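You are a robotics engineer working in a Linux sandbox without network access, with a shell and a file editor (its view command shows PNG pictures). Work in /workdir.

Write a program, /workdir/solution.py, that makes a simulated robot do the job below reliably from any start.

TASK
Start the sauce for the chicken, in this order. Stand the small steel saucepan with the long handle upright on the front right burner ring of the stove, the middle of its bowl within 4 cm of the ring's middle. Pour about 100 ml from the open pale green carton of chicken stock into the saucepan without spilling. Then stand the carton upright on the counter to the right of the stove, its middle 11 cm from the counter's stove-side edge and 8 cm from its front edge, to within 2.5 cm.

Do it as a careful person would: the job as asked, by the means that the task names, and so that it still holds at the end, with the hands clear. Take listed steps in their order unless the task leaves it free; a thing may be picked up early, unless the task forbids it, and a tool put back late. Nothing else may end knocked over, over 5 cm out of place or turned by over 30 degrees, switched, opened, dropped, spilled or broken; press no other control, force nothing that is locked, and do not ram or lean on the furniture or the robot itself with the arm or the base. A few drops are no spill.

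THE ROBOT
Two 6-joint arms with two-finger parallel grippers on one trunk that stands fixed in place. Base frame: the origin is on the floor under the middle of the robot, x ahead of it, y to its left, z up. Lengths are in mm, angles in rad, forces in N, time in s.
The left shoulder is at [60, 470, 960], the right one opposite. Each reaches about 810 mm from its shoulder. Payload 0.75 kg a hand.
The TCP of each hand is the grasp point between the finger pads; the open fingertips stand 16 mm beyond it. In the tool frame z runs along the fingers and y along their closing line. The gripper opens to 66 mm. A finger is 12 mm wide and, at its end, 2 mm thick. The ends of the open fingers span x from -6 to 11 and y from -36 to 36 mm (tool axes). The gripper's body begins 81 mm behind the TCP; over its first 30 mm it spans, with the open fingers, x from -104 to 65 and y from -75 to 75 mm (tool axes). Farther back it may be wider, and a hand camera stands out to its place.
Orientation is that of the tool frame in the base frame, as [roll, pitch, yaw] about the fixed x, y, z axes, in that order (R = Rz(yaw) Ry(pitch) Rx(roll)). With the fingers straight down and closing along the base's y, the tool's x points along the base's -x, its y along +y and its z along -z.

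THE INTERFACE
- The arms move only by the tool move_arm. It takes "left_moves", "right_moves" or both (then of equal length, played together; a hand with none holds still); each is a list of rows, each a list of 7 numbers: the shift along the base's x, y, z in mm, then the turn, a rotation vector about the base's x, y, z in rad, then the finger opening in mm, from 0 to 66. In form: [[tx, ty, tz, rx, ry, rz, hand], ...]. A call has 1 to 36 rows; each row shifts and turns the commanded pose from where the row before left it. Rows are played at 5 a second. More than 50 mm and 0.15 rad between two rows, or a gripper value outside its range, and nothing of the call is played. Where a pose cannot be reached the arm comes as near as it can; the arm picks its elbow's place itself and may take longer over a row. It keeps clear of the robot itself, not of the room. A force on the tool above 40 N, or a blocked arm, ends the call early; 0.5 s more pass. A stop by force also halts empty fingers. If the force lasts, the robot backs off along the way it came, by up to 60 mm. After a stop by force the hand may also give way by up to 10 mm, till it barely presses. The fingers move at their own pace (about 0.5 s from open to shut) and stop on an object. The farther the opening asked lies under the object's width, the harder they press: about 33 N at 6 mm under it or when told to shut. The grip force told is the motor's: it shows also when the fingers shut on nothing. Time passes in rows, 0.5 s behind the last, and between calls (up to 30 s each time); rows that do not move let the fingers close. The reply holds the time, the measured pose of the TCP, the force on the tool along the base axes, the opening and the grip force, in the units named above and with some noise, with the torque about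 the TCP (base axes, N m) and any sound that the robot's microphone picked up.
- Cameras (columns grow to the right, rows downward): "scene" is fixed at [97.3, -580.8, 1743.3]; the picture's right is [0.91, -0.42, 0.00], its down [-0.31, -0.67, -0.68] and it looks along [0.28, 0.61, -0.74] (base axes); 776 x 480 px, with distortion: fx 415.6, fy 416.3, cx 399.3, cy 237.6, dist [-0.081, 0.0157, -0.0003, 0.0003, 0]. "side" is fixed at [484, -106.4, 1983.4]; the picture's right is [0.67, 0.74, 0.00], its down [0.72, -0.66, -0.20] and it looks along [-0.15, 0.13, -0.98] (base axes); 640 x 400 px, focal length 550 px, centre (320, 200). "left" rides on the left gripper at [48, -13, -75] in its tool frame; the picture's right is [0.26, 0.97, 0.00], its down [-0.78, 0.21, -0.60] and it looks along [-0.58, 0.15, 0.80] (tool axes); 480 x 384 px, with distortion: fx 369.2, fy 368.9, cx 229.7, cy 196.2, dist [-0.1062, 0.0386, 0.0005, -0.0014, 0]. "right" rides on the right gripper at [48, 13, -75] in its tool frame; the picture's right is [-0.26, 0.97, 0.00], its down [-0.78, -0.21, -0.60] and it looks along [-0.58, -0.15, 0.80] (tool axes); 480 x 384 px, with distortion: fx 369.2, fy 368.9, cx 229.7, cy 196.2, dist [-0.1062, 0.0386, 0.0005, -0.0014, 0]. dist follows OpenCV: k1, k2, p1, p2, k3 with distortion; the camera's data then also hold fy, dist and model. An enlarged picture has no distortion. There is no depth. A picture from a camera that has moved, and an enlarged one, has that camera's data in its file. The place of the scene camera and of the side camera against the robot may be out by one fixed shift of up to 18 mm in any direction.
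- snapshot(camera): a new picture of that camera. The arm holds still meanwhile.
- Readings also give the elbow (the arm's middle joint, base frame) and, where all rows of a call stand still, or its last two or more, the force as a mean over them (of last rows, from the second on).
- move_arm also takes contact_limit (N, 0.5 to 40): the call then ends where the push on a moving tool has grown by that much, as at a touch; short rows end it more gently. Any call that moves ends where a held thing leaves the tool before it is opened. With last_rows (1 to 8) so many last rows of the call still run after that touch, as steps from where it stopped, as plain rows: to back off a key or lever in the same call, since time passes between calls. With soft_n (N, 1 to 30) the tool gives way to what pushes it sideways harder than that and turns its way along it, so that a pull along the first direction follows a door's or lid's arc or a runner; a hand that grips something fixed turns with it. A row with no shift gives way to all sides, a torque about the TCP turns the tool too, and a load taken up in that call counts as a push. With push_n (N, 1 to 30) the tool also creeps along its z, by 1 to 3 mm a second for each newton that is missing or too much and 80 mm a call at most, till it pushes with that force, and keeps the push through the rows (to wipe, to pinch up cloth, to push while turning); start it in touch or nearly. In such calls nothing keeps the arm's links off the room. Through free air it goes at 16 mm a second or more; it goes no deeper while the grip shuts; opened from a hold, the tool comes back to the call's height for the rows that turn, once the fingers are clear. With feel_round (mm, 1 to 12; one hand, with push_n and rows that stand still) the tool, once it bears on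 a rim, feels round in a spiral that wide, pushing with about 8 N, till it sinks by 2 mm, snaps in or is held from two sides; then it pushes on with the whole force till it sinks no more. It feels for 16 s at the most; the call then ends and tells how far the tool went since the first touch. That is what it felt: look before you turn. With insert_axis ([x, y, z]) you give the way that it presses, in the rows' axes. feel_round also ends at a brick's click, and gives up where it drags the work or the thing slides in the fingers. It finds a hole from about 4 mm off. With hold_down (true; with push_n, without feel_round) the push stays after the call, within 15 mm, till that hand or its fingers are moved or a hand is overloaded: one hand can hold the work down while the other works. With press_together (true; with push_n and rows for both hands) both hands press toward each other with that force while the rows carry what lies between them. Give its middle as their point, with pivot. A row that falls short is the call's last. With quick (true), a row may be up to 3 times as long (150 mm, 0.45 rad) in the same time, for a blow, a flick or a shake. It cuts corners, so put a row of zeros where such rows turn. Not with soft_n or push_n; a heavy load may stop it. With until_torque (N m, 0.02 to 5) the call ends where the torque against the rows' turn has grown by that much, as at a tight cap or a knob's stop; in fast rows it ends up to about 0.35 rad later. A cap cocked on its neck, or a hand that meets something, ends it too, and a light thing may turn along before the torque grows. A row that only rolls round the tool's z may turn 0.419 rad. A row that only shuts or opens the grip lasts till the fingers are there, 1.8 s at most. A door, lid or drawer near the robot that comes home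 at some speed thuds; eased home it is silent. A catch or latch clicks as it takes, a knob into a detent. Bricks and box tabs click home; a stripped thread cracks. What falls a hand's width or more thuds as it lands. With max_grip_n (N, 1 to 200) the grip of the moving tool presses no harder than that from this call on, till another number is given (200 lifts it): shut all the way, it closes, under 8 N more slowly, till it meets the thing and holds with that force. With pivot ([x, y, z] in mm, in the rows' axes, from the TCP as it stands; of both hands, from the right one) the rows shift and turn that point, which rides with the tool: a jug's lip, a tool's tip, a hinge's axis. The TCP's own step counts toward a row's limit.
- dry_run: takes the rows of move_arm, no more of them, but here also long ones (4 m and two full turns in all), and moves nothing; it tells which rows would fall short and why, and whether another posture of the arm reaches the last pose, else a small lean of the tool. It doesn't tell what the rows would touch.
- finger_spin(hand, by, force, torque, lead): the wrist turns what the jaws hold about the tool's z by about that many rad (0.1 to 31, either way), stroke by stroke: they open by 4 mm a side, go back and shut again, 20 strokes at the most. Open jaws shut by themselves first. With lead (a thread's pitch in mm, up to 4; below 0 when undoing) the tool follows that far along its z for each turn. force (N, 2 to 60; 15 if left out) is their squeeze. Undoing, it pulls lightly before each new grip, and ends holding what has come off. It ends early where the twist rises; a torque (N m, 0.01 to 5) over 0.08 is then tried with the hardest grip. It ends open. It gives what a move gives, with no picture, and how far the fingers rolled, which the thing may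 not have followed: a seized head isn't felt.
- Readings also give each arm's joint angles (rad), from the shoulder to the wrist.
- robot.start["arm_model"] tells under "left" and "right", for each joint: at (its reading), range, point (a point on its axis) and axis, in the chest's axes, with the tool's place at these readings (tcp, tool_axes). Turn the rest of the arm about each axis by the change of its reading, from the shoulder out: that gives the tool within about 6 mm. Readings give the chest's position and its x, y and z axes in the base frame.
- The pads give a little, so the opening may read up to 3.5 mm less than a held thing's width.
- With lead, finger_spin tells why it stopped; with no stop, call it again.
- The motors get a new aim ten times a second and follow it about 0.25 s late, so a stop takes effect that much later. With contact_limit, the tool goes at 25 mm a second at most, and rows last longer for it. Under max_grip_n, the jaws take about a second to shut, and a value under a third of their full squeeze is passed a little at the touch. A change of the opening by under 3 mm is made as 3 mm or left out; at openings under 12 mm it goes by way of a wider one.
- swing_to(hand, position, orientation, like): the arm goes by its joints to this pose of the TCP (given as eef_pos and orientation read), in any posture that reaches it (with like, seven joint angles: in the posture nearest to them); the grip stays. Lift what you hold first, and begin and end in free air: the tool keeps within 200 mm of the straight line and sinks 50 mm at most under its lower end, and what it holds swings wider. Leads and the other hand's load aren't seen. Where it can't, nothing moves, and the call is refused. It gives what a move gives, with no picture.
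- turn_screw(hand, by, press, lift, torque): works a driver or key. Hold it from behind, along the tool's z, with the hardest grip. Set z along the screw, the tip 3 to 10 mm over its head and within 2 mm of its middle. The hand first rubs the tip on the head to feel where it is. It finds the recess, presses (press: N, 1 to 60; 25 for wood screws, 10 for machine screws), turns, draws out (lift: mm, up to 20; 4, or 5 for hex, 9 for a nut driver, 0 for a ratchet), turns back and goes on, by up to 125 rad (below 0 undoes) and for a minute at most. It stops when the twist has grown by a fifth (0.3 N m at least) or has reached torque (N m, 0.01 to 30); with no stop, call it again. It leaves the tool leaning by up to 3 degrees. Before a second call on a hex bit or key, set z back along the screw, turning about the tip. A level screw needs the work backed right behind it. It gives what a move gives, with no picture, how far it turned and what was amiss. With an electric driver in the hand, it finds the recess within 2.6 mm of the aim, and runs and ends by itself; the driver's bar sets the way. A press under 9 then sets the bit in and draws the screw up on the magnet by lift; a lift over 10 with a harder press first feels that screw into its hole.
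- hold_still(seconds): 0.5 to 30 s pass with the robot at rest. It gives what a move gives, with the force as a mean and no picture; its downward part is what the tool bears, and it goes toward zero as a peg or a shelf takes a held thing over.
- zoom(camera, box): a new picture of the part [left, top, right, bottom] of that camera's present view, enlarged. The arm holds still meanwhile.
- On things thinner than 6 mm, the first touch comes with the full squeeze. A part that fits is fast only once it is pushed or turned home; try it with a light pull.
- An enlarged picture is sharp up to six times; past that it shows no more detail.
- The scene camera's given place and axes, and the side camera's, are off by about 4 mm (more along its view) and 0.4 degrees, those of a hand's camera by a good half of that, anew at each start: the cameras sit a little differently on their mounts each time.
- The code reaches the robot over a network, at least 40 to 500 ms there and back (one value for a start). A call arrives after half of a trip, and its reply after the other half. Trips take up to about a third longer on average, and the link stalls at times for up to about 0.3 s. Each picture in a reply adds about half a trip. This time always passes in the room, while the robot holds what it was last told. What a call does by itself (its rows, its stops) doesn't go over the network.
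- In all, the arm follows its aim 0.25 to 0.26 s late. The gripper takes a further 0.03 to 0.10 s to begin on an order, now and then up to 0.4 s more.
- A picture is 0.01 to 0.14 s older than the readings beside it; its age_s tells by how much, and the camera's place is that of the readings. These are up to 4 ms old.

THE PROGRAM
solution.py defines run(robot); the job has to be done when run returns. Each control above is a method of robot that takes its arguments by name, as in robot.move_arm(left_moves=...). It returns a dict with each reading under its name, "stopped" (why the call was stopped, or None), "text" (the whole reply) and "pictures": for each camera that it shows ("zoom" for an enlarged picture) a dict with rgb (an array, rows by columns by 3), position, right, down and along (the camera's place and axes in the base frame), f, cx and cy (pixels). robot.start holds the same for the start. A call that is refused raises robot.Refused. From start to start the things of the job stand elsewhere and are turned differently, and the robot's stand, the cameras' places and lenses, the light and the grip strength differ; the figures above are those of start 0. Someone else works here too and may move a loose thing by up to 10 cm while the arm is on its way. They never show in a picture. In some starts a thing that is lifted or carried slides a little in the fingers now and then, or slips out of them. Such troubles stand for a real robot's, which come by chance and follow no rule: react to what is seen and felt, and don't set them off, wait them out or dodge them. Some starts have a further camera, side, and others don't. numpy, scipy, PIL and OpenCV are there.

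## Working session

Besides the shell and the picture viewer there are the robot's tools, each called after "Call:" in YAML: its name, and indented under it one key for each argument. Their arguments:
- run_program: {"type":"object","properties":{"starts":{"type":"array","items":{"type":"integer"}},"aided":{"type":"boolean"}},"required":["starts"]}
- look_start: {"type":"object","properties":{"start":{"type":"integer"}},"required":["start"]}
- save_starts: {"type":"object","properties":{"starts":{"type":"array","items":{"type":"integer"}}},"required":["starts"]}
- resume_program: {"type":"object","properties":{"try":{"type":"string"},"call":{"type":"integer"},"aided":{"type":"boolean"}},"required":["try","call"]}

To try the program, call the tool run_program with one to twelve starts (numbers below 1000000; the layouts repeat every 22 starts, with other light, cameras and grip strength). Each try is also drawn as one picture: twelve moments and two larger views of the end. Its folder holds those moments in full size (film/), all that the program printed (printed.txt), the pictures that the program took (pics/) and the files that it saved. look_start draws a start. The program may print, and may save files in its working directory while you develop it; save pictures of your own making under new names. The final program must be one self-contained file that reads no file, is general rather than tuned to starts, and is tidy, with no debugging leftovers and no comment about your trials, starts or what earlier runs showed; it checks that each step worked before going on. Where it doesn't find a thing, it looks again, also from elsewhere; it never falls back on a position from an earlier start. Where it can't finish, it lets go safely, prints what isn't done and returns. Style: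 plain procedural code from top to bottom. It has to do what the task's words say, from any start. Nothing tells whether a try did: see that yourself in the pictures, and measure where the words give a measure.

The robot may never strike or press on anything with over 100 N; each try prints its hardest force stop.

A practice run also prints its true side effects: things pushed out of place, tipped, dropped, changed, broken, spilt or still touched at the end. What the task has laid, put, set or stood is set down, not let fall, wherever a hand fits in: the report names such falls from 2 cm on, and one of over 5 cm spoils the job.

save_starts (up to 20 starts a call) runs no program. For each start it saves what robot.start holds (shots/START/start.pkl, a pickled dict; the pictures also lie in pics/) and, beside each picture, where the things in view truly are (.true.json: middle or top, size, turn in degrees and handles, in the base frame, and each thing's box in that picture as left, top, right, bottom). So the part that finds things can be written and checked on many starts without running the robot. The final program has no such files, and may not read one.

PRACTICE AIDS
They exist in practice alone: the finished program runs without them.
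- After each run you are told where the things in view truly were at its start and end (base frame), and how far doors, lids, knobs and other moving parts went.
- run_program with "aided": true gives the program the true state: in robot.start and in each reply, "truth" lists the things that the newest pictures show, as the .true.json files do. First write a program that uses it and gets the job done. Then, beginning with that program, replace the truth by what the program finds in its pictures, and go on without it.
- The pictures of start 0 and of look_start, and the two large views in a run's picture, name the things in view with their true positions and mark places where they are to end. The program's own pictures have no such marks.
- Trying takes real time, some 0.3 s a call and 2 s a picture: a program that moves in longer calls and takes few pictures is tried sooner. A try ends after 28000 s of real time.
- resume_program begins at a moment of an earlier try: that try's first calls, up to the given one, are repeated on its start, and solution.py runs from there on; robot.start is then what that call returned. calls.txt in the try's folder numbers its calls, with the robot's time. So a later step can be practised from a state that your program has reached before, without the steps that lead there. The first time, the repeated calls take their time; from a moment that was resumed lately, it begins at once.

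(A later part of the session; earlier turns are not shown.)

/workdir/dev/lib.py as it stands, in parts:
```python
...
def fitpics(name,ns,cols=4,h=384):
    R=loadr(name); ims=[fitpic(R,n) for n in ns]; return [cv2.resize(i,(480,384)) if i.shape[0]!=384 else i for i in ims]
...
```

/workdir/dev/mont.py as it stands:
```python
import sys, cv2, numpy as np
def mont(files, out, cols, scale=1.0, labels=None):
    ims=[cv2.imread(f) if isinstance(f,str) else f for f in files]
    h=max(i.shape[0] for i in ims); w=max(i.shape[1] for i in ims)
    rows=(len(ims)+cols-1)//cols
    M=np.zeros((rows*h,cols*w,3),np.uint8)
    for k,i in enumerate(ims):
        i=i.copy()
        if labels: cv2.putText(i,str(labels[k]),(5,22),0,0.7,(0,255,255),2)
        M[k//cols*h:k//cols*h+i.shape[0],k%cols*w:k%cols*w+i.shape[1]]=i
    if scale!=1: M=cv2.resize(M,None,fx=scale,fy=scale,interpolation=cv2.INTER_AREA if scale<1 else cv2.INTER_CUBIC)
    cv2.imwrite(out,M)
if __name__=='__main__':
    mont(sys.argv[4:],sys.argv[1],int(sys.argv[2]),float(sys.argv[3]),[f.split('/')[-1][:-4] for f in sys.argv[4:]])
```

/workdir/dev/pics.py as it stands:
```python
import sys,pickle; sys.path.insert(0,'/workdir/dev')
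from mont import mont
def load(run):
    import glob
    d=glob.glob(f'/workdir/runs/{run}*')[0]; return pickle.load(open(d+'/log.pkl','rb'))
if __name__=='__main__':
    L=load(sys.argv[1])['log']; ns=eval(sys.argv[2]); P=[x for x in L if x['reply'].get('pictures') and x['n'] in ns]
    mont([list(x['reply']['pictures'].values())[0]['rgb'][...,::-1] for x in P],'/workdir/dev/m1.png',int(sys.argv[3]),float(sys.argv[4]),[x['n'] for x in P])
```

Call:
run_program:
  starts: [46,48,49,51,55,56,57,60,61,62,63,65]
  aided: true

```text
start 46: the program ran to its end; ended at 520 s after 411 calls; force stops 1, the hardest at 40 N; side effects: none; picture: runs/018_start46/film.png
truly, at the start (base frame, mm): small saucepan middle [499.0, 386.0, 962.0], turned 87.0 degrees; front right burner top [510.0, 100.0, 912.0], turned -90.0 degrees; stock carton middle [462.0, -131.0, 1002.0], turned -90.0 degrees; kitchen counter middle [706.0, -1200.0, 949.0], turned -90.0 degrees; chicken breast middle [346.0, -514.0, 935.0]; chicken breast middle [342.0, -383.0, 929.0]; baking sheet middle [419.0, -524.0, 932.0], turned -72.0 degrees; chicken breast middle [455.0, -445.0, 935.0]; grinder head middle [573.0, -427.0, 1051.0], turned to 0.0 degrees (shut 0.0, open 360.0); hot water knob middle [579.0, -348.0, 1173.0], turned to 0.0 degrees (shut 0.0, open 90.0); chicken breast middle [406.0, -657.0, 938.0]; chicken breast middle [501.0, -599.0, 936.0]; pepper grinder middle [573.0, -427.0, 975.0], turned -38.0 degrees; steel milk jug middle [552.0, -266.0, 998.0], turned -85.0 degrees; drip grid middle [567.0, -249.0, 955.0], turned -90.0 degrees; drip tray middle [567.0, -249.0, 934.0], turned -90.0 degrees
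truly, at the end (base frame, mm): small saucepan middle [473.0, 178.0, 962.0], turned 112.0 degrees; front right burner top [510.0, 100.0, 912.0], turned -90.0 degrees; stock carton middle [434.0, -216.0, 1002.0], turned 178.0 degrees; kitchen counter middle [706.0, -1200.0, 949.0], turned -90.0 degrees; chicken breast middle [346.0, -514.0, 935.0]; chicken breast middle [342.0, -383.0, 929.0]; baking sheet middle [419.0, -524.0, 932.0], turned -72.0 degrees; chicken breast middle [455.0, -445.0, 935.0]; chicken breast middle [406.0, -657.0, 938.0]; chicken breast middle [501.0, -599.0, 936.0]; grinder head middle [573.0, -427.0, 1051.0], turned to 0.0 degrees (shut 0.0, open 360.0); hot water knob middle [579.0, -348.0, 1173.0], turned to 0.0 degrees (shut 0.0, open 90.0); pepper grinder middle [573.0, -427.0, 975.0], turned -38.0 degrees
truly, parts that move: grinder head turns from 0 (shut) to 360 (open) degrees: 0 at the start, 0 to 0 on the way, 0 at the end; hot water knob turns from 0 (shut) to 90 (open) degrees: 0 at the start, 0 to 0 on the way, 0 at the end; espresso power button slides from 0 (shut) to 2 (open) mm: -0 at the start, -0 to -0 on the way, -0 at the end; microwave stop button slides from 0 (shut) to 2 (open) mm: -0 at the start, -0 to -0 on the way, -0 at the end; stove light button slides from 0 (shut) to 2 (open) mm: -0 at the start, -0 to -0 on the way, -0 at the end; microwave start button slides from 0 (shut) to 2 (open) mm: -0 at the start, -0 to -0 on the way, -0 at the end; microwave time dial turns from 0 (shut) to 300 (open) degrees: 0 at the start, 0 to 0 on the way, 0 at the end; oven timer dial turns from 0 (shut) to 300 (open) degrees: 0 at the start, 0 to 0 on the way, 0 at the end
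Trouble: the pan is not where it was.
Done: about 99 ml are in the pan.

start 48: the program ran to its end; ended at 611 s after 403 calls; force stops 0; side effects: none; picture: runs/018_start48/film.png
truly, at the start (base frame, mm): small saucepan middle [463.0, 432.0, 962.0], turned 92.0 degrees; front right burner top [510.0, 100.0, 912.0], turned -90.0 degrees; stock carton middle [462.0, -131.0, 1002.0], turned -90.0 degrees; kitchen counter middle [706.0, -1200.0, 949.0], turned -90.0 degrees; chicken breast middle [346.0, -514.0, 935.0]; chicken breast middle [342.0, -383.0, 929.0]; baking sheet middle [419.0, -524.0, 932.0], turned -72.0 degrees; chicken breast middle [455.0, -445.0, 935.0]; grinder head middle [573.0, -427.0, 1051.0], turned to 0.0 degrees (shut 0.0, open 360.0); chicken breast middle [406.0, -657.0, 938.0]; chicken breast middle [501.0, -599.0, 936.0]; pepper grinder middle [573.0, -427.0, 975.0], turned -38.0 degrees; steel milk jug middle [552.0, -266.0, 998.0], turned -85.0 degrees; drip grid middle [567.0, -249.0, 955.0], turned -90.0 degrees; carton cap middle [400.0, -50.0, 918.0], turned -90.0 degrees; drip tray middle [567.0, -249.0, 934.0], turned -90.0 degrees
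truly, at the end (base frame, mm): small saucepan middle [484.0, 176.0, 962.0], turned 114.0 degrees; front right burner top [510.0, 100.0, 912.0], turned -90.0 degrees; stock carton middle [427.0, -222.0, 1002.0], turned 175.0 degrees; kitchen counter middle [706.0, -1200.0, 949.0], turned -90.0 degrees; chicken breast middle [346.0, -514.0, 935.0]; chicken breast middle [342.0, -383.0, 929.0]; baking sheet middle [419.0, -524.0, 932.0], turned -72.0 degrees; chicken breast middle [455.0, -445.0, 935.0]; chicken breast middle [406.0, -657.0, 938.0]; chicken breast middle [501.0, -599.0, 936.0]; grinder head middle [573.0, -427.0, 1051.0], turned to 0.0 degrees (shut 0.0, open 360.0); pepper grinder middle [573.0, -427.0, 975.0], turned -38.0 degrees
truly, parts that move: grinder head turns from 0 (shut) to 360 (open) degrees: 0 at the start, 0 to 0 on the way, 0 at the end; espresso power button slides from 0 (shut) to 2 (open) mm: -0 at the start, -0 to -0 on the way, -0 at the end; microwave start button slides from 0 (shut) to 2 (open) mm: -0 at the start, -0 to -0 on the way, -0 at the end; microwave stop button slides from 0 (shut) to 2 (open) mm: -0 at the start, -0 to -0 on the way, -0 at the end; stove light button slides from 0 (shut) to 2 (open) mm: -0 at the start, -0 to -0 on the way, -0 at the end; microwave time dial turns from 0 (shut) to 300 (open) degrees: 0 at the start, 0 to 0 on the way, 0 at the end; coffee button slides from 0 (shut) to 2 (open) mm: -0 at the start, -0 to -0 on the way, -0 at the end; baking drawer slides from 0 (shut) to 420 (open) mm: 0 at the start, 0 to 0 on the way, 0 at the end
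Done: about 102 ml are in the pan.

start 49: the program ran to its end; ended at 702 s after 422 calls; force stops 0; side effects: none; picture: runs/018_start49/film.png
truly, at the start (base frame, mm): small saucepan middle [482.0, 115.0, 962.0], turned 85.0 degrees; front right burner top [510.0, -100.0, 912.0], turned -90.0 degrees; stock carton middle [462.0, -331.0, 1002.0], turned -90.0 degrees; kitchen counter middle [706.0, -1400.0, 949.0], turned -90.0 degrees; carton cap middle [400.0, -250.0, 918.0], turned -90.0 degrees; egg middle [516.0, 581.0, 938.0], turned -100.0 degrees; espresso power button middle [589.0, -349.0, 1182.0], slid to -0.0 (shut 0.0, open 2.0); coffee button middle [589.0, -349.0, 1132.0], slid to -0.0 (shut 0.0, open 2.0); egg middle [516.0, 636.0, 938.0], turned -102.0 degrees; egg dish middle [550.0, 600.0, 925.0], turned -90.0 degrees; egg middle [589.0, 581.0, 938.0], turned -103.0 degrees; egg middle [589.0, 636.0, 938.0], turned -104.0 degrees; microwave stop button middle [587.0, -213.0, 1464.0], slid to -0.0 (shut 0.0, open 2.0); stove light button middle [587.0, -260.0, 1464.0], slid to -0.0 (shut 0.0, open 2.0); microwave start button middle [587.0, -165.0, 1464.0], slid to -0.0 (shut 0.0, open 2.0); oil bottle stopper middle [575.0, 780.0, 1197.0], turned -50.0 degrees
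truly, at the end (base frame, mm): small saucepan middle [487.0, -21.0, 962.0], turned 111.0 degrees; front right burner top [510.0, -100.0, 912.0], turned -90.0 degrees; stock carton middle [426.0, -420.0, 1002.0], turned 178.0 degrees; kitchen counter middle [706.0, -1400.0, 949.0], turned -90.0 degrees; chicken breast middle [342.0, -583.0, 929.0]; chicken breast middle [346.0, -715.0, 935.0]; carton cap middle [400.0, -250.0, 918.0], turned -90.0 degrees; chicken breast middle [454.0, -645.0, 935.0]; steel milk jug middle [552.0, -466.0, 998.0], turned -85.0 degrees; egg middle [516.0, 581.0, 938.0], turned -100.0 degrees; baking sheet middle [419.0, -724.0, 932.0], turned -73.0 degrees; hot water knob middle [579.0, -548.0, 1173.0], turned to 0.0 degrees (shut 0.0, open 90.0); egg middle [516.0, 636.0, 938.0], turned -102.0 degrees; coffee button middle [589.0, -349.0, 1132.0], slid to -0.0 (shut 0.0, open 2.0); espresso power button middle [589.0, -349.0, 1182.0], slid to -0.0 (shut 0.0, open 2.0); drip grid middle [567.0, -449.0, 955.0], turned -90.0 degrees
truly, parts that move: espresso power button slides from 0 (shut) to 2 (open) mm: -0 at the start, -0 to -0 on the way, -0 at the end; coffee button slides from 0 (shut) to 2 (open) mm: -0 at the start, -0 to -0 on the way, -0 at the end; microwave stop button slides from 0 (shut) to 2 (open) mm: -0 at the start, -0 to -0 on the way, -0 at the end; stove light button slides from 0 (shut) to 2 (open) mm: -0 at the start, -0 to -0 on the way, -0 at the end; microwave start button slides from 0 (shut) to 2 (open) mm: -0 at the start, -0 to -0 on the way, -0 at the end; hot water knob turns from 0 (shut) to 90 (open) degrees: 0 at the start, 0 to 0 on the way, 0 at the end; grinder head turns from 0 (shut) to 360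 (open) degrees: 0 at the start, 0 to 0 on the way, 0 at the end; oven door turns from 0 (shut) to 88 (open) degrees: -0 at the start, -0 to -0 on the way, -0 at the end
Trouble: the pan slipped out of the fingers.
Done: about 89 ml are in the pan.

start 51: the program ran to its end; ended at 549 s after 419 calls; force stops 0; side effects: none; picture: runs/018_start51/film.png
truly, at the start (base frame, mm): small saucepan middle [486.0, 185.0, 962.0], turned -94.0 degrees; front right burner top [510.0, 100.0, 912.0], turned -90.0 degrees; stock carton middle [462.0, -131.0, 1002.0], turned -90.0 degrees; kitchen counter middle [706.0, -1200.0, 949.0], turned -90.0 degrees; chicken breast middle [346.0, -514.0, 935.0]; chicken breast middle [342.0, -383.0, 929.0]; baking sheet middle [419.0, -524.0, 932.0], turned -72.0 degrees; chicken breast middle [455.0, -445.0, 935.0]; grinder head middle [573.0, -427.0, 1051.0], turned to 0.0 degrees (shut 0.0, open 360.0); hot water knob middle [579.0, -348.0, 1173.0], turned to 0.0 degrees (shut 0.0, open 90.0); chicken breast middle [406.0, -657.0, 938.0]; chicken breast middle [501.0, -599.0, 936.0]; pepper grinder middle [573.0, -427.0, 975.0], turned -38.0 degrees; steel milk jug middle [552.0, -266.0, 998.0], turned -85.0 degrees; carton cap middle [400.0, -50.0, 918.0], turned -90.0 degrees; drip grid middle [567.0, -249.0, 955.0], turned -90.0 degrees
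truly, at the end (base frame, mm): small saucepan middle [428.0, 83.0, 962.0], turned -175.0 degrees; front right burner top [510.0, 100.0, 912.0], turned -90.0 degrees; stock carton middle [429.0, -215.0, 1002.0], turned 180.0 degrees; kitchen counter middle [706.0, -1200.0, 949.0], turned -90.0 degrees; chicken breast middle [346.0, -514.0, 935.0]; chicken breast middle [342.0, -383.0, 929.0]; baking sheet middle [419.0, -524.0, 932.0], turned -72.0 degrees; chicken breast middle [455.0, -445.0, 935.0]; chicken breast middle [406.0, -657.0, 938.0]; chicken breast middle [501.0, -599.0, 936.0]; grinder head middle [573.0, -427.0, 1051.0], turned to 0.0 degrees (shut 0.0, open 360.0); hot water knob middle [579.0, -348.0, 1173.0], turned to 0.0 degrees (shut 0.0, open 90.0); pepper grinder middle [573.0, -427.0, 975.0], turned -38.0 degrees
truly, parts that move: grinder head turns from 0 (shut) to 360 (open) degrees: 0 at the start, 0 to 0 on the way, 0 at the end; hot water knob turns from 0 (shut) to 90 (open) degrees: 0 at the start, 0 to 0 on the way, 0 at the end; espresso power button slides from 0 (shut) to 2 (open) mm: -0 at the start, -0 to -0 on the way, -0 at the end; microwave stop button slides from 0 (shut) to 2 (open) mm: -0 at the start, -0 to -0 on the way, -0 at the end; microwave start button slides from 0 (shut) to 2 (open) mm: -0 at the start, -0 to -0 on the way, -0 at the end; stove light button slides from 0 (shut) to 2 (open) mm: -0 at the start, -0 to -0 on the way, -0 at the end; microwave time dial turns from 0 (shut) to 300 (open) degrees: 0 at the start, 0 to 0 on the way, 0 at the end; coffee button slides from 0 (shut) to 2 (open) mm: -0 at the start, -0 to -0 on the way, -0 at the end
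Done: about 89 ml are in the pan.

start 55: the program ran to its end; ended at 543 s after 374 calls; force stops 0; side effects: none; picture: runs/018_start55/film.png
truly, at the start (base frame, mm): small saucepan middle [472.0, 323.0, 962.0], turned 90.0 degrees; front right burner top [510.0, 100.0, 912.0], turned -90.0 degrees; stock carton middle [462.0, -131.0, 1002.0], turned -90.0 degrees; kitchen counter middle [706.0, -1200.0, 949.0], turned -90.0 degrees; chicken breast middle [346.0, -514.0, 935.0]; chicken breast middle [342.0, -383.0, 929.0]; baking sheet middle [419.0, -524.0, 932.0], turned -72.0 degrees; chicken breast middle [455.0, -445.0, 935.0]; grinder head middle [573.0, -427.0, 1051.0], turned to 0.0 degrees (shut 0.0, open 360.0); hot water knob middle [579.0, -348.0, 1173.0], turned to 0.0 degrees (shut 0.0, open 90.0); chicken breast middle [406.0, -657.0, 938.0]; chicken breast middle [501.0, -599.0, 936.0]; pepper grinder middle [573.0, -427.0, 975.0], turned -38.0 degrees; steel milk jug middle [552.0, -266.0, 998.0], turned -85.0 degrees; carton cap middle [400.0, -50.0, 918.0], turned -90.0 degrees; drip grid middle [567.0, -249.0, 955.0], turned -90.0 degrees
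truly, at the end (base frame, mm): small saucepan middle [485.0, 165.0, 962.0], turned 111.0 degrees; front right burner top [510.0, 100.0, 912.0], turned -90.0 degrees; stock carton middle [423.0, -201.0, 1002.0], turned -175.0 degrees; kitchen counter middle [706.0, -1200.0, 949.0], turned -90.0 degrees; chicken breast middle [346.0, -514.0, 935.0]; chicken breast middle [342.0, -383.0, 929.0]; baking sheet middle [419.0, -524.0, 932.0], turned -72.0 degrees; chicken breast middle [455.0, -445.0, 935.0]; chicken breast middle [406.0, -657.0, 938.0]; chicken breast middle [501.0, -599.0, 936.0]; grinder head middle [573.0, -427.0, 1051.0], turned to 0.0 degrees (shut 0.0, open 360.0); hot water knob middle [579.0, -348.0, 1173.0], turned to 0.0 degrees (shut 0.0, open 90.0); pepper grinder middle [573.0, -427.0, 975.0], turned -38.0 degrees
truly, parts that move: grinder head turns from 0 (shut) to 360 (open) degrees: 0 at the start, 0 to 0 on the way, 0 at the end; hot water knob turns from 0 (shut) to 90 (open) degrees: 0 at the start, 0 to 0 on the way, 0 at the end; coffee button slides from 0 (shut) to 2 (open) mm: -0 at the start, -0 to -0 on the way, -0 at the end; espresso power button slides from 0 (shut) to 2 (open) mm: -0 at the start, -0 to -0 on the way, -0 at the end; microwave start button slides from 0 (shut) to 2 (open) mm: -0 at the start, -0 to -0 on the way, -0 at the end; microwave stop button slides from 0 (shut) to 2 (open) mm: -0 at the start, -0 to -0 on the way, -0 at the end; stove light button slides from 0 (shut) to 2 (open) mm: -0 at the start, -0 to -0 on the way, -0 at the end; microwave time dial turns from 0 (shut) to 300 (open) degrees: 0 at the start, 0 to 0 on the way, 0 at the end
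Done: about 96 ml are in the pan.

start 56: the program ran to its end; ended at 521 s after 369 calls; force stops 0; side effects: none; picture: runs/018_start56/film.png
truly, at the start (base frame, mm): small saucepan middle [433.0, 375.0, 962.0], turned 94.0 degrees; front right burner top [510.0, 100.0, 912.0], turned -90.0 degrees; stock carton middle [462.0, -131.0, 1002.0], turned -90.0 degrees; kitchen counter middle [706.0, -1200.0, 949.0], turned -90.0 degrees; chicken breast middle [346.0, -514.0, 935.0]; chicken breast middle [342.0, -383.0, 929.0]; baking sheet middle [419.0, -524.0, 932.0], turned -72.0 degrees; chicken breast middle [455.0, -445.0, 935.0]; grinder head middle [573.0, -427.0, 1051.0], turned to 0.0 degrees (shut 0.0, open 360.0); hot water knob middle [579.0, -348.0, 1173.0], turned to 0.0 degrees (shut 0.0, open 90.0); chicken breast middle [406.0, -657.0, 938.0]; chicken breast middle [501.0, -599.0, 936.0]; pepper grinder middle [573.0, -427.0, 975.0], turned -38.0 degrees; steel milk jug middle [552.0, -266.0, 998.0], turned -85.0 degrees; carton cap middle [400.0, -50.0, 918.0], turned -90.0 degrees; drip grid middle [567.0, -249.0, 955.0], turned -90.0 degrees
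truly, at the end (base frame, mm): small saucepan middle [488.0, 178.0, 962.0], turned 111.0 degrees; front right burner top [510.0, 100.0, 912.0], turned -90.0 degrees; stock carton middle [434.0, -204.0, 1002.0], turned -180.0 degrees; kitchen counter middle [706.0, -1200.0, 949.0], turned -90.0 degrees; chicken breast middle [346.0, -514.0, 935.0]; chicken breast middle [342.0, -383.0, 929.0]; baking sheet middle [419.0, -524.0, 932.0], turned -72.0 degrees; chicken breast middle [455.0, -445.0, 935.0]; chicken breast middle [406.0, -657.0, 938.0]; chicken breast middle [501.0, -599.0, 936.0]; grinder head middle [573.0, -427.0, 1051.0], turned to 0.0 degrees (shut 0.0, open 360.0); hot water knob middle [579.0, -348.0, 1173.0], turned to 0.0 degrees (shut 0.0, open 90.0); pepper grinder middle [573.0, -427.0, 975.0], turned -38.0 degrees
truly, parts that move: grinder head turns from 0 (shut) to 360 (open) degrees: 0 at the start, 0 to 0 on the way, 0 at the end; hot water knob turns from 0 (shut) to 90 (open) degrees: 0 at the start, 0 to 0 on the way, 0 at the end; coffee button slides from 0 (shut) to 2 (open) mm: -0 at the start, -0 to -0 on the way, -0 at the end; espresso power button slides from 0 (shut) to 2 (open) mm: -0 at the start, -0 to -0 on the way, -0 at the end; microwave stop button slides from 0 (shut) to 2 (open) mm: -0 at the start, -0 to -0 on the way, -0 at the end; microwave start button slides from 0 (shut) to 2 (open) mm: -0 at the start, -0 to -0 on the way, -0 at the end; stove light button slides from 0 (shut) to 2 (open) mm: -0 at the start, -0 to -0 on the way, -0 at the end; microwave time dial turns from 0 (shut) to 300 (open) degrees: 0 at the start, 0 to 0 on the way, 0 at the end
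Done: about 92 ml are in the pan.

start 57: the program ran to its end; ended at 1361 s after 1039 calls; force stops 6, the hardest at 40 N; side effects: none; picture: runs/018_start57/film.png
truly, at the start (base frame, mm): small saucepan middle [523.0, 114.0, 962.0], turned -91.0 degrees; front right burner top [560.0, -50.0, 912.0], turned -90.0 degrees; stock carton middle [512.0, -281.0, 1002.0], turned -90.0 degrees; kitchen counter middle [756.0, -1350.0, 949.0], turned -90.0 degrees; carton cap middle [450.0, -200.0, 918.0], turned -90.0 degrees; egg middle [566.0, 631.0, 938.0], turned -100.0 degrees; egg middle [566.0, 686.0, 938.0], turned -102.0 degrees; egg dish middle [600.0, 650.0, 925.0], turned -90.0 degrees; espresso power button middle [639.0, -299.0, 1182.0], slid to -0.0 (shut 0.0, open 2.0); coffee button middle [639.0, -299.0, 1132.0], slid to -0.0 (shut 0.0, open 2.0); egg middle [639.0, 631.0, 938.0], turned -103.0 degrees
truly, at the end (base frame, mm): small saucepan middle [480.0, -69.0, 962.0], turned -171.0 degrees; front right burner top [560.0, -50.0, 912.0], turned -90.0 degrees; stock carton middle [476.0, -375.0, 1002.0], turned 179.0 degrees; kitchen counter middle [756.0, -1350.0, 949.0], turned -90.0 degrees; chicken breast middle [392.0, -533.0, 929.0]; chicken breast middle [396.0, -665.0, 935.0]; chicken breast middle [504.0, -595.0, 935.0]; baking sheet middle [469.0, -674.0, 932.0], turned -73.0 degrees; carton cap middle [450.0, -200.0, 918.0], turned -90.0 degrees
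truly, parts that move: espresso power button slides from 0 (shut) to 2 (open) mm: -0 at the start, -0 to -0 on the way, -0 at the end; coffee button slides from 0 (shut) to 2 (open) mm: -0 at the start, -0 to -0 on the way, -0 at the end; microwave stop button slides from 0 (shut) to 2 (open) mm: -0 at the start, -0 to -0 on the way, -0 at the end; microwave start button slides from 0 (shut) to 2 (open) mm: -0 at the start, -0 to -0 on the way, -0 at the end; stove light button slides from 0 (shut) to 2 (open) mm: -0 at the start, -0 to -0 on the way, -0 at the end; hot water knob turns from 0 (shut) to 90 (open) degrees: 0 at the start, 0 to 0 on the way, 0 at the end; microwave time dial turns from 0 (shut) to 300 (open) degrees: 0 at the start, 0 to 0 on the way, 0 at the end; oven timer dial turns from 0 (shut) to 300 (open) degrees: 0 at the start, 0 to 0 on the way, 0 at the end
Trouble: the pan is not where it was.
Trouble: the pan is not where it was.
Trouble: the pan is not where it was.
Trouble: the pan is not where it was.
Trouble: the pan is not where it was.
Done: about 101 ml are in the pan.

start 60: the program ran to its end; ended at 567 s after 408 calls; force stops 0; side effects: none; picture: runs/018_start60/film.png
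truly, at the start (base frame, mm): small saucepan middle [454.0, 339.0, 962.0], turned 176.0 degrees; front right burner top [510.0, 100.0, 912.0], turned -90.0 degrees; stock carton middle [462.0, -131.0, 1002.0], turned -90.0 degrees; kitchen counter middle [706.0, -1200.0, 949.0], turned -90.0 degrees; chicken breast middle [346.0, -514.0, 935.0]; chicken breast middle [342.0, -383.0, 929.0]; baking sheet middle [419.0, -524.0, 932.0], turned -72.0 degrees; chicken breast middle [455.0, -445.0, 935.0]; grinder head middle [573.0, -427.0, 1051.0], turned to 0.0 degrees (shut 0.0, open 360.0); hot water knob middle [579.0, -348.0, 1173.0], turned to 0.0 degrees (shut 0.0, open 90.0); chicken breast middle [406.0, -657.0, 938.0]; chicken breast middle [501.0, -599.0, 936.0]; pepper grinder middle [573.0, -427.0, 975.0], turned -38.0 degrees; steel milk jug middle [552.0, -266.0, 998.0], turned -85.0 degrees; carton cap middle [400.0, -50.0, 918.0], turned -90.0 degrees; drip grid middle [567.0, -249.0, 955.0], turned -90.0 degrees
truly, at the end (base frame, mm): small saucepan middle [471.0, 178.0, 962.0], turned 105.0 degrees; front right burner top [510.0, 100.0, 912.0], turned -90.0 degrees; stock carton middle [430.0, -196.0, 1002.0], turned -178.0 degrees; kitchen counter middle [706.0, -1200.0, 949.0], turned -90.0 degrees; chicken breast middle [346.0, -514.0, 935.0]; chicken breast middle [342.0, -383.0, 929.0]; baking sheet middle [419.0, -524.0, 932.0], turned -72.0 degrees; chicken breast middle [455.0, -445.0, 935.0]; chicken breast middle [406.0, -657.0, 938.0]; chicken breast middle [501.0, -599.0, 936.0]; grinder head middle [573.0, -427.0, 1051.0], turned to 0.0 degrees (shut 0.0, open 360.0); hot water knob middle [579.0, -348.0, 1173.0], turned to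 0.0 degrees (shut 0.0, open 90.0); pepper grinder middle [573.0, -427.0, 975.0], turned -38.0 degrees
truly, parts that move: grinder head turns from 0 (shut) to 360 (open) degrees: 0 at the start, 0 to 0 on the way, 0 at the end; hot water knob turns from 0 (shut) to 90 (open) degrees: 0 at the start, 0 to 0 on the way, 0 at the end; espresso power button slides from 0 (shut) to 2 (open) mm: -0 at the start, -0 to -0 on the way, -0 at the end; stove light button slides from 0 (shut) to 2 (open) mm: -0 at the start, -0 to -0 on the way, -0 at the end; microwave stop button slides from 0 (shut) to 2 (open) mm: -0 at the start, -0 to -0 on the way, -0 at the end; microwave start button slides from 0 (shut) to 2 (open) mm: -0 at the start, -0 to -0 on the way, -0 at the end; coffee button slides from 0 (shut) to 2 (open) mm: -0 at the start, -0 to -0 on the way, -0 at the end; microwave time dial turns from 0 (shut) to 300 (open) degrees: 0 at the start, 0 to 0 on the way, 0 at the end
Done: about 100 ml are in the pan.

start 61: the program ran to its end; ended at 542 s after 388 calls; force stops 0; side effects: none; picture: runs/018_start61/film.png
truly, at the start (base frame, mm): small saucepan middle [551.0, 297.0, 962.0], turned 95.0 degrees; front right burner top [560.0, 50.0, 912.0], turned -90.0 degrees; stock carton middle [512.0, -181.0, 1002.0], turned -90.0 degrees; kitchen counter middle [756.0, -1250.0, 949.0], turned -90.0 degrees; chicken breast middle [392.0, -433.0, 929.0]; chicken breast middle [396.0, -564.0, 935.0]; chicken breast middle [505.0, -495.0, 935.0]; baking sheet middle [469.0, -574.0, 932.0], turned -72.0 degrees; hot water knob middle [629.0, -398.0, 1173.0], turned to 0.0 degrees (shut 0.0, open 90.0); grinder head middle [623.0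, -477.0, 1051.0], turned to 0.0 degrees (shut 0.0, open 360.0); chicken breast middle [456.0, -707.0, 938.0]; pepper grinder middle [623.0, -477.0, 975.0], turned -38.0 degrees; chicken breast middle [551.0, -649.0, 936.0]; steel milk jug middle [602.0, -316.0, 998.0], turned -85.0 degrees; drip grid middle [617.0, -299.0, 955.0], turned -90.0 degrees; egg middle [566.0, 731.0, 938.0], turned -100.0 degrees
truly, at the end (base frame, mm): small saucepan middle [531.0, 133.0, 962.0], turned 112.0 degrees; front right burner top [560.0, 50.0, 912.0], turned -90.0 degrees; stock carton middle [478.0, -252.0, 1002.0], turned 179.0 degrees; kitchen counter middle [756.0, -1250.0, 949.0], turned -90.0 degrees; chicken breast middle [392.0, -433.0, 929.0]; chicken breast middle [396.0, -564.0, 935.0]; baking sheet middle [469.0, -574.0, 932.0], turned -72.0 degrees; chicken breast middle [505.0, -495.0, 935.0]; chicken breast middle [456.0, -707.0, 938.0]
truly, parts that move: hot water knob turns from 0 (shut) to 90 (open) degrees: 0 at the start, 0 to 0 on the way, 0 at the end; grinder head turns from 0 (shut) to 360 (open) degrees: 0 at the start, 0 to 0 on the way, 0 at the end; coffee button slides from 0 (shut) to 2 (open) mm: -0 at the start, -0 to -0 on the way, -0 at the end; espresso power button slides from 0 (shut) to 2 (open) mm: -0 at the start, -0 to -0 on the way, -0 at the end; microwave stop button slides from 0 (shut) to 2 (open) mm: -0 at the start, -0 to -0 on the way, -0 at the end; microwave start button slides from 0 (shut) to 2 (open) mm: -0 at the start, -0 to -0 on the way, -0 at the end; stove light button slides from 0 (shut) to 2 (open) mm: -0 at the start, -0 to -0 on the way, -0 at the end; microwave time dial turns from 0 (shut) to 300 (open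) degrees: 0 at the start, 0 to 0 on the way, 0 at the end
Done: about 99 ml are in the pan.

start 62: the program ran to its end; ended at 502 s after 384 calls; force stops 0; side effects: spilled 6 ml or g; something was spilt; picture: runs/018_start62/film.png
truly, at the start (base frame, mm): small saucepan middle [483.0, 333.0, 962.0], turned 89.0 degrees; front right burner top [560.0, 150.0, 912.0], turned -90.0 degrees; stock carton middle [512.0, -81.0, 1002.0], turned -90.0 degrees; kitchen counter middle [756.0, -1150.0, 949.0], turned -90.0 degrees; chicken breast middle [396.0, -464.0, 935.0]; chicken breast middle [392.0, -333.0, 929.0]; baking sheet middle [469.0, -474.0, 932.0], turned -72.0 degrees; chicken breast middle [456.0, -607.0, 938.0]; chicken breast middle [505.0, -395.0, 935.0]; chicken breast middle [551.0, -549.0, 936.0]; grinder head middle [623.0, -377.0, 1051.0], turned to 0.0 degrees (shut 0.0, open 360.0); carton cap middle [450.0, 0.0, 918.0], turned -90.0 degrees; hot water knob middle [629.0, -298.0, 1173.0], turned to 0.0 degrees (shut 0.0, open 90.0); pepper grinder middle [623.0, -377.0, 975.0], turned -38.0 degrees; microwave start button middle [637.0, 85.0, 1464.0], slid to -0.0 (shut 0.0, open 2.0); steel milk jug middle [602.0, -216.0, 998.0], turned -85.0 degrees
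truly, at the end (base frame, mm): small saucepan middle [517.0, 222.0, 962.0], turned 112.0 degrees; front right burner top [560.0, 150.0, 912.0], turned -90.0 degrees; stock carton middle [477.0, -158.0, 1002.0], turned -177.0 degrees; kitchen counter middle [756.0, -1150.0, 949.0], turned -90.0 degrees; chicken breast middle [396.0, -464.0, 935.0]; chicken breast middle [392.0, -333.0, 929.0]; baking sheet middle [469.0, -474.0, 932.0], turned -72.0 degrees; chicken breast middle [456.0, -607.0, 938.0]; chicken breast middle [505.0, -395.0, 935.0]; chicken breast middle [551.0, -549.0, 936.0]
truly, parts that move: grinder head turns from 0 (shut) to 360 (open) degrees: 0 at the start, 0 to 0 on the way, 0 at the end; hot water knob turns from 0 (shut) to 90 (open) degrees: 0 at the start, 0 to 0 on the way, 0 at the end; microwave start button slides from 0 (shut) to 2 (open) mm: -0 at the start, -0 to -0 on the way, -0 at the end; espresso power button slides from 0 (shut) to 2 (open) mm: -0 at the start, -0 to -0 on the way, -0 at the end; microwave stop button slides from 0 (shut) to 2 (open) mm: -0 at the start, -0 to -0 on the way, -0 at the end; stove light button slides from 0 (shut) to 2 (open) mm: -0 at the start, -0 to -0 on the way, -0 at the end; microwave time dial turns from 0 (shut) to 300 (open) degrees: 0 at the start, 0 to 0 on the way, 0 at the end; oven door turns from 0 (shut) to 88 (open) degrees: -0 at the start, -0 to -0 on the way, -0 at the end
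Trouble: the pan is not where it was.
Done: about 126 ml are in the pan.

start 63: the program ran to its end; ended at 522 s after 374 calls; force stops 1, the hardest at 40 N; side effects: none; picture: runs/018_start63/film.png
truly, at the start (base frame, mm): small saucepan middle [527.0, 237.0, 962.0], turned -86.0 degrees; front right burner top [510.0, 100.0, 912.0], turned -90.0 degrees; stock carton middle [462.0, -131.0, 1002.0], turned -90.0 degrees; kitchen counter middle [706.0, -1200.0, 949.0], turned -90.0 degrees; chicken breast middle [346.0, -514.0, 935.0]; chicken breast middle [342.0, -383.0, 929.0]; baking sheet middle [419.0, -524.0, 932.0], turned -72.0 degrees; chicken breast middle [455.0, -445.0, 935.0]; grinder head middle [573.0, -427.0, 1051.0], turned to 0.0 degrees (shut 0.0, open 360.0); hot water knob middle [579.0, -348.0, 1173.0], turned to 0.0 degrees (shut 0.0, open 90.0); chicken breast middle [406.0, -657.0, 938.0]; chicken breast middle [501.0, -599.0, 936.0]; pepper grinder middle [573.0, -427.0, 975.0], turned -38.0 degrees; steel milk jug middle [552.0, -266.0, 998.0], turned -85.0 degrees; carton cap middle [400.0, -50.0, 918.0], turned -90.0 degrees; drip grid middle [567.0, -249.0, 955.0], turned -90.0 degrees
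truly, at the end (base frame, mm): small saucepan middle [435.0, 81.0, 962.0], turned -172.0 degrees; front right burner top [510.0, 100.0, 912.0], turned -90.0 degrees; stock carton middle [431.0, -207.0, 1002.0], turned -178.0 degrees; kitchen counter middle [706.0, -1200.0, 949.0], turned -90.0 degrees; chicken breast middle [346.0, -514.0, 935.0]; chicken breast middle [342.0, -383.0, 929.0]; baking sheet middle [419.0, -524.0, 932.0], turned -72.0 degrees; chicken breast middle [455.0, -445.0, 935.0]; chicken breast middle [406.0, -657.0, 938.0]; chicken breast middle [501.0, -599.0, 936.0]; grinder head middle [573.0, -427.0, 1051.0], turned to 0.0 degrees (shut 0.0, open 360.0); hot water knob middle [579.0, -348.0, 1173.0], turned to 0.0 degrees (shut 0.0, open 90.0); pepper grinder middle [573.0, -427.0, 975.0], turned -38.0 degrees
truly, parts that move: grinder head turns from 0 (shut) to 360 (open) degrees: 0 at the start, 0 to 0 on the way, 0 at the end; hot water knob turns from 0 (shut) to 90 (open) degrees: 0 at the start, 0 to 0 on the way, 0 at the end; microwave start button slides from 0 (shut) to 2 (open) mm: -0 at the start, -0 to -0 on the way, -0 at the end; microwave stop button slides from 0 (shut) to 2 (open) mm: -0 at the start, -0 to -0 on the way, -0 at the end; stove light button slides from 0 (shut) to 2 (open) mm: -0 at the start, -0 to -0 on the way, -0 at the end; microwave time dial turns from 0 (shut) to 300 (open) degrees: 0 at the start, 0 to 0 on the way, 0 at the end; coffee button slides from 0 (shut) to 2 (open) mm: -0 at the start, -0 to -0 on the way, -0 at the end; baking drawer slides from 0 (shut) to 420 (open) mm: 0 at the start, 0 to 0 on the way, 0 at the end
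Done: about 96 ml are in the pan.

start 65: the program ran to its end; ended at 557 s after 388 calls; force stops 0; side effects: none; picture: runs/018_start65/film.png
truly, at the start (base frame, mm): small saucepan middle [413.0, 332.0, 962.0], turned 88.0 degrees; front right burner top [510.0, 100.0, 912.0], turned -90.0 degrees; stock carton middle [462.0, -131.0, 1002.0], turned -90.0 degrees; kitchen counter middle [706.0, -1200.0, 949.0], turned -90.0 degrees; chicken breast middle [346.0, -514.0, 935.0]; chicken breast middle [342.0, -383.0, 929.0]; baking sheet middle [419.0, -524.0, 932.0], turned -72.0 degrees; chicken breast middle [455.0, -445.0, 935.0]; grinder head middle [573.0, -427.0, 1051.0], turned to 0.0 degrees (shut 0.0, open 360.0); chicken breast middle [406.0, -657.0, 938.0]; chicken breast middle [501.0, -599.0, 936.0]; pepper grinder middle [573.0, -427.0, 975.0], turned -38.0 degrees; steel milk jug middle [552.0, -266.0, 998.0], turned -85.0 degrees; carton cap middle [400.0, -50.0, 918.0], turned -90.0 degrees; drip grid middle [567.0, -249.0, 955.0], turned -90.0 degrees; microwave start button middle [587.0, 35.0, 1464.0], slid to -0.0 (shut 0.0, open 2.0)
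truly, at the end (base frame, mm): small saucepan middle [497.0, 159.0, 962.0], turned 110.0 degrees; front right burner top [510.0, 100.0, 912.0], turned -90.0 degrees; stock carton middle [430.0, -207.0, 1002.0], turned 179.0 degrees; kitchen counter middle [706.0, -1200.0, 949.0], turned -90.0 degrees; chicken breast middle [346.0, -514.0, 935.0]; chicken breast middle [342.0, -383.0, 929.0]; baking sheet middle [419.0, -524.0, 932.0], turned -72.0 degrees; chicken breast middle [455.0, -445.0, 935.0]; chicken breast middle [406.0, -657.0, 938.0]; chicken breast middle [501.0, -599.0, 936.0]; grinder head middle [573.0, -427.0, 1051.0], turned to 0.0 degrees (shut 0.0, open 360.0); pepper grinder middle [573.0, -427.0, 975.0], turned -38.0 degrees
truly, parts that move: grinder head turns from 0 (shut) to 360 (open) degrees: 0 at the start, 0 to 0 on the way, 0 at the end; microwave start button slides from 0 (shut) to 2 (open) mm: -0 at the start, -0 to -0 on the way, -0 at the end; espresso power button slides from 0 (shut) to 2 (open) mm: -0 at the start, -0 to -0 on the way, -0 at the end; microwave stop button slides from 0 (shut) to 2 (open) mm: -0 at the start, -0 to -0 on the way, -0 at the end; stove light button slides from 0 (shut) to 2 (open) mm: -0 at the start, -0 to -0 on the way, -0 at the end; microwave time dial turns from 0 (shut) to 300 (open) degrees: 0 at the start, 0 to 0 on the way, 0 at the end; oven door turns from 0 (shut) to 88 (open) degrees: -0 at the start, -0 to -0 on the way, -0 at the end; coffee button slides from 0 (shut) to 2 (open) mm: -0 at the start, -0 to -0 on the way, -0 at the end
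Done: about 99 ml are in the pan.
```

```bash
cd /workdir; grep -v fit_ runs/018_start62/notes.txt | cut -c1-150; grep -h AUDIT runs/018*/notes.txt
```

```text
0    calibrate_right_camera right finger at [-0.2 -1.   0.3] -0.0 [-0.2  0.   0. ] sh 0.78
8    take_bearings right ring err [ 7.3 -4.8  0.2] 0.0 [-0.8 -4.9  0.9] sh 0.78
13    take_bearings right ring err [ 9.7 -7.3 -3.5] 0.0 [-2.7 -3.2  2.8] sh 0.71
15 STOVE [568.5 144. ] [560. 150.]
17 FOUND pan [-76.7  99.1] 89 true [-78.5  99. ]
21 FOUND carton [ -48.3 -229. ] 90 true [ -48. -231.]
21 TAKE pan left cost 0.1 [-0.7  0.  -0.7] [125.    0.  177.6] [-0.7  0.  -0.7] to yaw 110
28    line_up left pan err [-60.6  17.    3.4] 2.2 [-1.7 -0.7  0.1] sh 0.28
28 PRINT Trouble: the pan is not where it was.
36 FOUND pan [-12.5  92.9] 87 true [-10.4  94.1]
38 FOUND carton [ -48.3 -229. ] 90 true [ -48. -231.]
38 TAKE pan left cost 0.1 [-0.7  0.  -0.7] [125.    0.  177.6] [-0.7  0.  -0.7] to yaw 110
45    line_up left pan err [-0.2  8.6 -1.1] -1.8 [ 2.  -4.1  0.5] sh 0.64
48    line_up left pan err [-3.1  5.8 -0.4] -1.9 [ 2.2 -4.   0.6] sh 0.59
57   held [125.4  -0.5  74.8] 11.3 bias [-9.5 13. ]
82   down from [-8.2 -9.3 26.3] to [-10.1 -12.1   4.2] tilt 1.3
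89 FOUND pan [-12.7  -5.3] 112 true [-11.5  -5.9]
91 FOUND carton [ -47.9 -229.1] 90 true [ -48. -231.]
91 TAKE carton right cost 7.6 [ 0.7  0.  -0.7] [ -4.  30. 217.] [ 0.7  0.  -0.7] to yaw 15
95    line_up right carton err [ 3.2 -2.6  1.4] -1.8 [-0.7 -4.4  0.3] sh 0.99
100    line_up right carton err [ 3.  -2.4  3. ] -1.9 [-0.4 -4.8  0.3] sh 0.98
106   held [ 14.4  -0.3 139.1] 56.6 bias [-5.6  1.7]
139   down from [-100.4 -261.3   30.1] to [ -96.9 -262.7   -3.9] tilt 1.9
146 FOUND pan [-12.7  -5.3] 112 true [-11.5  -5.9]
148 FOUND carton [-101.3 -256.6] 18 true [-101. -259.]
150 TAKE carton right cost 3.8 [ 1.   0.  -0.3] [-40.  30. 217.] [ 0.6  0.  -0.8] to yaw 24
154    line_up right carton err [ 3.1 -7.1 -3.5] -3.5 [-2.5 -2.4  0.4] sh 0.92
158    line_up right carton err [ 3.6 -4.3 -3. ] -3.7 [-2.6 -2.5  0.4] sh 0.93
161    line_up right carton err [ 3.5 -4.  -2.8] -3.6 [-2.6 -2.5  0.4] sh 0.94
174   held [-13.6  -0.6  95.5] 56.6 bias [-4.7 -0.4]
193    pour left rim err [-5.1  8.  11.6] -0.1 [1.5 0.2 0.2] sh 0.81
194    watch_pan left rim err [-5.1  8.  11.9] -0.1 [1.4 0.2 0.2] sh 0.84
207    t269 tilt 43.79 cap 784 cov 0.00 lvl 5.4 0.22 rim 0.84 prev 0 lip [ -4.1 -53.3 200.9]
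303    t377 tilt 91.33 cap 267 cov 0.70 lvl 9.6 0.12 rim 0.91 prev 0 lip [-13.3 -34.3 156.7]
305    t400 tilt 91.37 cap 266 cov 1.00 lvl 5.4 0.54 rim 0.94 prev 0 lip [-13.3 -34.5 158.9]
309    watch_pan left rim err [-4.8  8.1 12.1] -0.1 [ 1.5 -0.1  0.2] sh 0.93
313    watch_pan left rim err [-4.9  8.2 12.1] -0.1 [ 1.5 -0.1  0.2] sh 0.94
317    watch_pan left rim err [-4.8  8.2 12.1] -0.1 [ 1.5 -0.1  0.2] sh 0.94
347 AUDIT level 12.2 0.19 est 126 fill 316.96081441848315
372   down from [ -80.6 -311.6   29.6] to [ -75.4 -311.4   29.4] tilt 2.0
382 FOUND pan [-13.3  -5.2] 112 true [-11.5  -5.9]
384 FOUND carton [ -82.6 -305.6] 3 true [ -83. -308.]
384 PRINT Done: about 126 ml are in the pan.
366 AUDIT level 11.2 0.20 est 99 fill 271.51200726724437
359 AUDIT level 13.2 0.22 est 102 fill 209.76304016711555
377 AUDIT level 10.6 0.33 est 89 fill 254.11883570341593
327 AUDIT level 12.2 0.25 est 89 fill 262.6231389417403
333 AUDIT level 12.4 0.19 est 96 fill 301.6280101392035
321 AUDIT level 11.6 0.23 est 92 fill 332.46250166131216
239 AUDIT the pan is not where it was
330 AUDIT the pan is not where it was
544 AUDIT the pan is not where it was
659 AUDIT the pan is not where it was
753 AUDIT level 21.6 0.01 est 0 fill None
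998 AUDIT level 8.0 0.04 est 101 fill 317.23382393407627
362 AUDIT level 11.4 0.19 est 100 fill 270.727021057696
342 AUDIT level 12.4 0.33 est 99 fill 304.8855214495161
347 AUDIT level 12.2 0.19 est 126 fill 316.96081441848315
334 AUDIT level 11.2 0.36 est 96 fill 256.6139100383132
348 AUDIT level 12.4 0.31 est 99 fill 255.83234473099
```

```bash
cd /workdir && grep -v fit_ runs/018_start57/notes.txt | cut -c1-130 | head -75
```

```text
0    calibrate_right_camera right finger at [ 0.2 -0.9  0.9] -0.0 [-0.2 -0.   0.1] sh 0.68
8    take_bearings right ring err [-6.5  8.6 -3.1] -0.0 [2.4 0.4 1.1] sh 0.83
12    take_bearings right ring err [ 1.  -1.6  4.8] -0.0 [ 1.3  1.6 -0.6] sh 0.61
14 STOVE [557.2 -46.5] [560. -50.]
16 FOUND pan [-36.7 240.1] -91 true [-35.5 248. ]
18 FOUND carton [ -47.7 -227.9] 89 true [ -48. -231.]
18 TAKE pan right cost 2.1 [-0.8  0.3 -0.5] [125.    0.  177.6] [-0.8  0.3 -0.5] to yaw -170
25    line_up right pan err [-4.2 -8.4 -1.5] 0.2 [ 1.9  0.5 -0. ] sh 0.57
30    line_up right pan err [-8.6 -6.1 -1.7] 0.2 [ 2.2  0.7 -0.1] sh 0.75
33    line_up right pan err [-9.  -5.1 -2. ] 0.2 [ 2.1  0.9 -0.1] sh 0.83
42   held [124.4  -1.9  81.1] 14.6 bias [-5.  -0.7]
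66   down from [ 0.1  0.9 28.8] to [ 0.7 -6.5  1. ] tilt 1.1
76 FOUND pan [-1.  -7.7] -171 true [ 3.  -5.9]
78 FOUND carton [ -47.7 -227.9] 89 true [ -48. -231.]
78 TAKE carton right cost 4.2 [ 0.2  0.  -1. ] [-40.  30. 217.] [ 0.2  0.  -1. ] to yaw -0
82    line_up right carton err [ 0.5  0.1 -1.8] 0.6 [ 1.9 -0.6 -0.1] sh 0.97
85    line_up right carton err [-0.4 -0.5 -1.1] 0.3 [ 2.  -0.4 -0.1] sh 0.84
90    line_up right carton err [-0.3 -0.4 -0.9] 0.2 [ 2.1 -0.3 -0.1] sh 0.97
96   held [  8.8   2.5 137.2] 56.8 bias [ 2.2 -7.1]
101 STOP stopped in row 3 (right hand): the force on the tool passed its limit at 40 N (the readings are from after the stop); the
106 STOP stopped in row 3 (right hand): the force on the tool passed its limit at 40 N (the readings are from after the stop); the
111 STOP stopped in row 3 (right hand): the force on the tool passed its limit at 40 N (the readings are from after the stop); the
116 STOP stopped in row 2 (right hand): the force on the tool passed its limit at 40 N (the readings are from after the stop); the
121 STOP stopped in row 2 (right hand): the force on the tool passed its limit at 40 N (the readings are from after the stop); the
129   down from [ -95.2 -262.3   36.4] to [ -90.7 -260.1   35.2] tilt 3.7
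140 FOUND pan [-1.  -7.8] -172 true [ 3.  -5.9]
142 FOUND carton [ -96.1 -258.6] 0 true [ -97. -262.]
144 TAKE carton right cost 2.7 [ 1.   0.  -0.3] [-40.  30. 217.] [ 0.6  0.  -0.8] to yaw 12
148    line_up right carton err [ 4.8 -2.1  1.3] 1.2 [ 1.6  1.1 -0.1] sh 0.96
153    line_up right carton err [ 2.4 -0.2  1.1] 1.0 [ 2.1  0.6 -0.1] sh 0.96
158    line_up right carton err [ 2.6 -0.1  1.4] 1.0 [ 2.1  0.6 -0.1] sh 0.95
172   held [-13.5  -0.  100.7] 56.8 bias [ 4.5 -7. ]
187    pour left rim err [12.  -2.8  3.1] -0.5 [-2.1 -3.5 -0.6] sh 0.51
188    watch_pan left rim err [12.4 -2.2  3.9] -0.5 [-2.  -3.7 -0.6] sh 0.47
201    t275 tilt 43.75 cap 784 cov 0.00 lvl 12.2 0.01 rim 0.47 prev 0 lip [-17.  -51.5 203.1]
213    t290 tilt 55.78 cap 758 cov 0.00 lvl 11.8 0.01 rim 0.47 prev 0 lip [-19.  -36.7 191.8]
217    watch_pan left rim err [13.  -2.6  3.6] -0.5 [-2.  -3.9 -0.6] sh 0.44
239    watch_pan left rim err [12.9 -2.4  3.6] -0.5 [-2.1 -3.9 -0.6] sh 0.45
239 AUDIT the pan is not where it was
253 PRINT Trouble: the pan is not where it was.
265   down from [ -96.3 -258.1   27.3] to [ -88.9 -253.5   15.1] tilt 2.3
279 FOUND pan [-1.  -7.8] -172 true [ 3.  -5.9]
281 FOUND carton [ -92.8 -262.5] -2 true [ -93. -266.]
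283 TAKE carton right cost 2.8 [ 1.   0.  -0.3] [-40. -30. 217.] [ 0.6  0.  -0.8] to yaw 12
290    line_up right carton err [ 2.1 -0.5  1.4] 0.1 [ 2.1  0.5 -0. ] sh 0.98
295    line_up right carton err [2.2 0.1 1.3] 0.3 [ 2.1  0.5 -0. ] sh 1.00
309   held [-13.9   0.4 101. ] 56.6 bias [ 4.7 -7. ]
324    pour left rim err [11.8 -3.1  2.9] -0.5 [-2.1 -3.4 -0.6] sh 0.48
325    watch_pan left rim err [12.4 -2.3  3.8] -0.5 [-2.  -3.7 -0.6] sh 0.45
330    watch_pan left rim err [12.3 -2.3  4. ] -0.5 [-2.1 -3.8 -0.6] sh 0.45
330 AUDIT the pan is not where it was
344 PRINT Trouble: the pan is not where it was.
355   down from [ -93.5 -262.7   27.1] to [ -85.9 -257.7    3.7] tilt 1.8
369 FOUND pan [-1.  -7.8] -172 true [ 3.  -5.9]
371 FOUND carton [ -89.2 -265.9] -2 true [ -90. -269.]
373 TAKE carton right cost 2.8 [ 1.   0.  -0.3] [-40.  30. 217.] [ 0.6  0.  -0.8] to yaw 12
377    line_up right carton err [ 3.7 -1.8  2.4] 0.0 [ 1.6  0.8 -0. ] sh 0.95
381    line_up right carton err [ 2.5 -0.6  1.3] 0.2 [ 2.   0.5 -0.1] sh 1.00
395   held [-13.    0.6 102.2] 56.6 bias [ 4.5 -7.2]
410    pour left rim err [12.7 -2.1  2.9] -0.5 [-2.  -3.7 -0.6] sh 0.52
411    watch_pan left rim err [13.  -2.1  3.1] -0.5 [-1.9 -3.8 -0.6] sh 0.47
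424    t550 tilt 44.03 cap 783 cov 0.00 lvl 16.4 0.01 rim 0.49 prev 0 lip [-16.2 -50.5 203.3]
512    t653 tilt 89.46 cap 307 cov 0.01 lvl 24.4 0.03 rim 0.50 prev 0 lip [-20.1 -30.1 158.4]
516    watch_pan left rim err [13.  -2.3  4.7] -0.5 [-2.1 -4.1 -0.6] sh 0.45
544    watch_pan left rim err [13.  -2.4  4.5] -0.5 [-2.1 -4.  -0.6] sh 0.41
544 AUDIT the pan is not where it was
561 PRINT Trouble: the pan is not where it was.
566 STOP stopped in row 1 (right hand): the force on the tool passed its limit at 40 N (the readings are from after the stop); the
567   down from [ -86.3 -263.9   33. ] to [ -80.1 -262.4   33.4] tilt 2.9
581 FOUND pan [-1.  -7.8] -172 true [ 3.  -5.9]
583 FOUND carton [ -93.5 -269. ] -2 true [ -94. -273.]
585 TAKE carton right cost 2.8 [ 1.   0.  -0.3] [-40.  30. 217.] [ 0.6  0.  -0.8] to yaw 12
588    line_up right carton err [ 4.  -1.1  2. ] 0.3 [ 1.7  1.  -0.1] sh 0.97
593    line_up right carton err [ 2.5 -0.1  1.4] 0.3 [ 2.3  0.6 -0.1] sh 0.97
596    line_up right carton err [2.6 0.3 1.5] 0.3 [ 2.2  0.5 -0.1] sh 0.99
```

```bash
cd /workdir && export OMP_NUM_THREADS=1 && cat > dev/t38.py <<'E'
exec(open('/workdir/dev/lib.py').read())
def grid(ims,cols=4,out='/workdir/dev/m1.png'):
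    ims=[cv2.resize(i,(480,384)) for i in ims]; ims+=[np.zeros_like(ims[0])]*(-len(ims)%cols)
    cv2.imwrite(out,np.vstack([np.hstack(ims[k:k+cols]) for k in range(0,len(ims),cols)]))
if __name__=='__main__':
    ims=[]
    for a in sys.argv[1:]:
        n,ns=a.split(':'); ims+=fitpics(n,list(map(int,ns.split(','))))
    grid(ims)
E
python3 dev/t38.py 018_start62:193,207,299,303,305,309,313,317 018_start57:187,188,512,998
```

```text
(no output)
```

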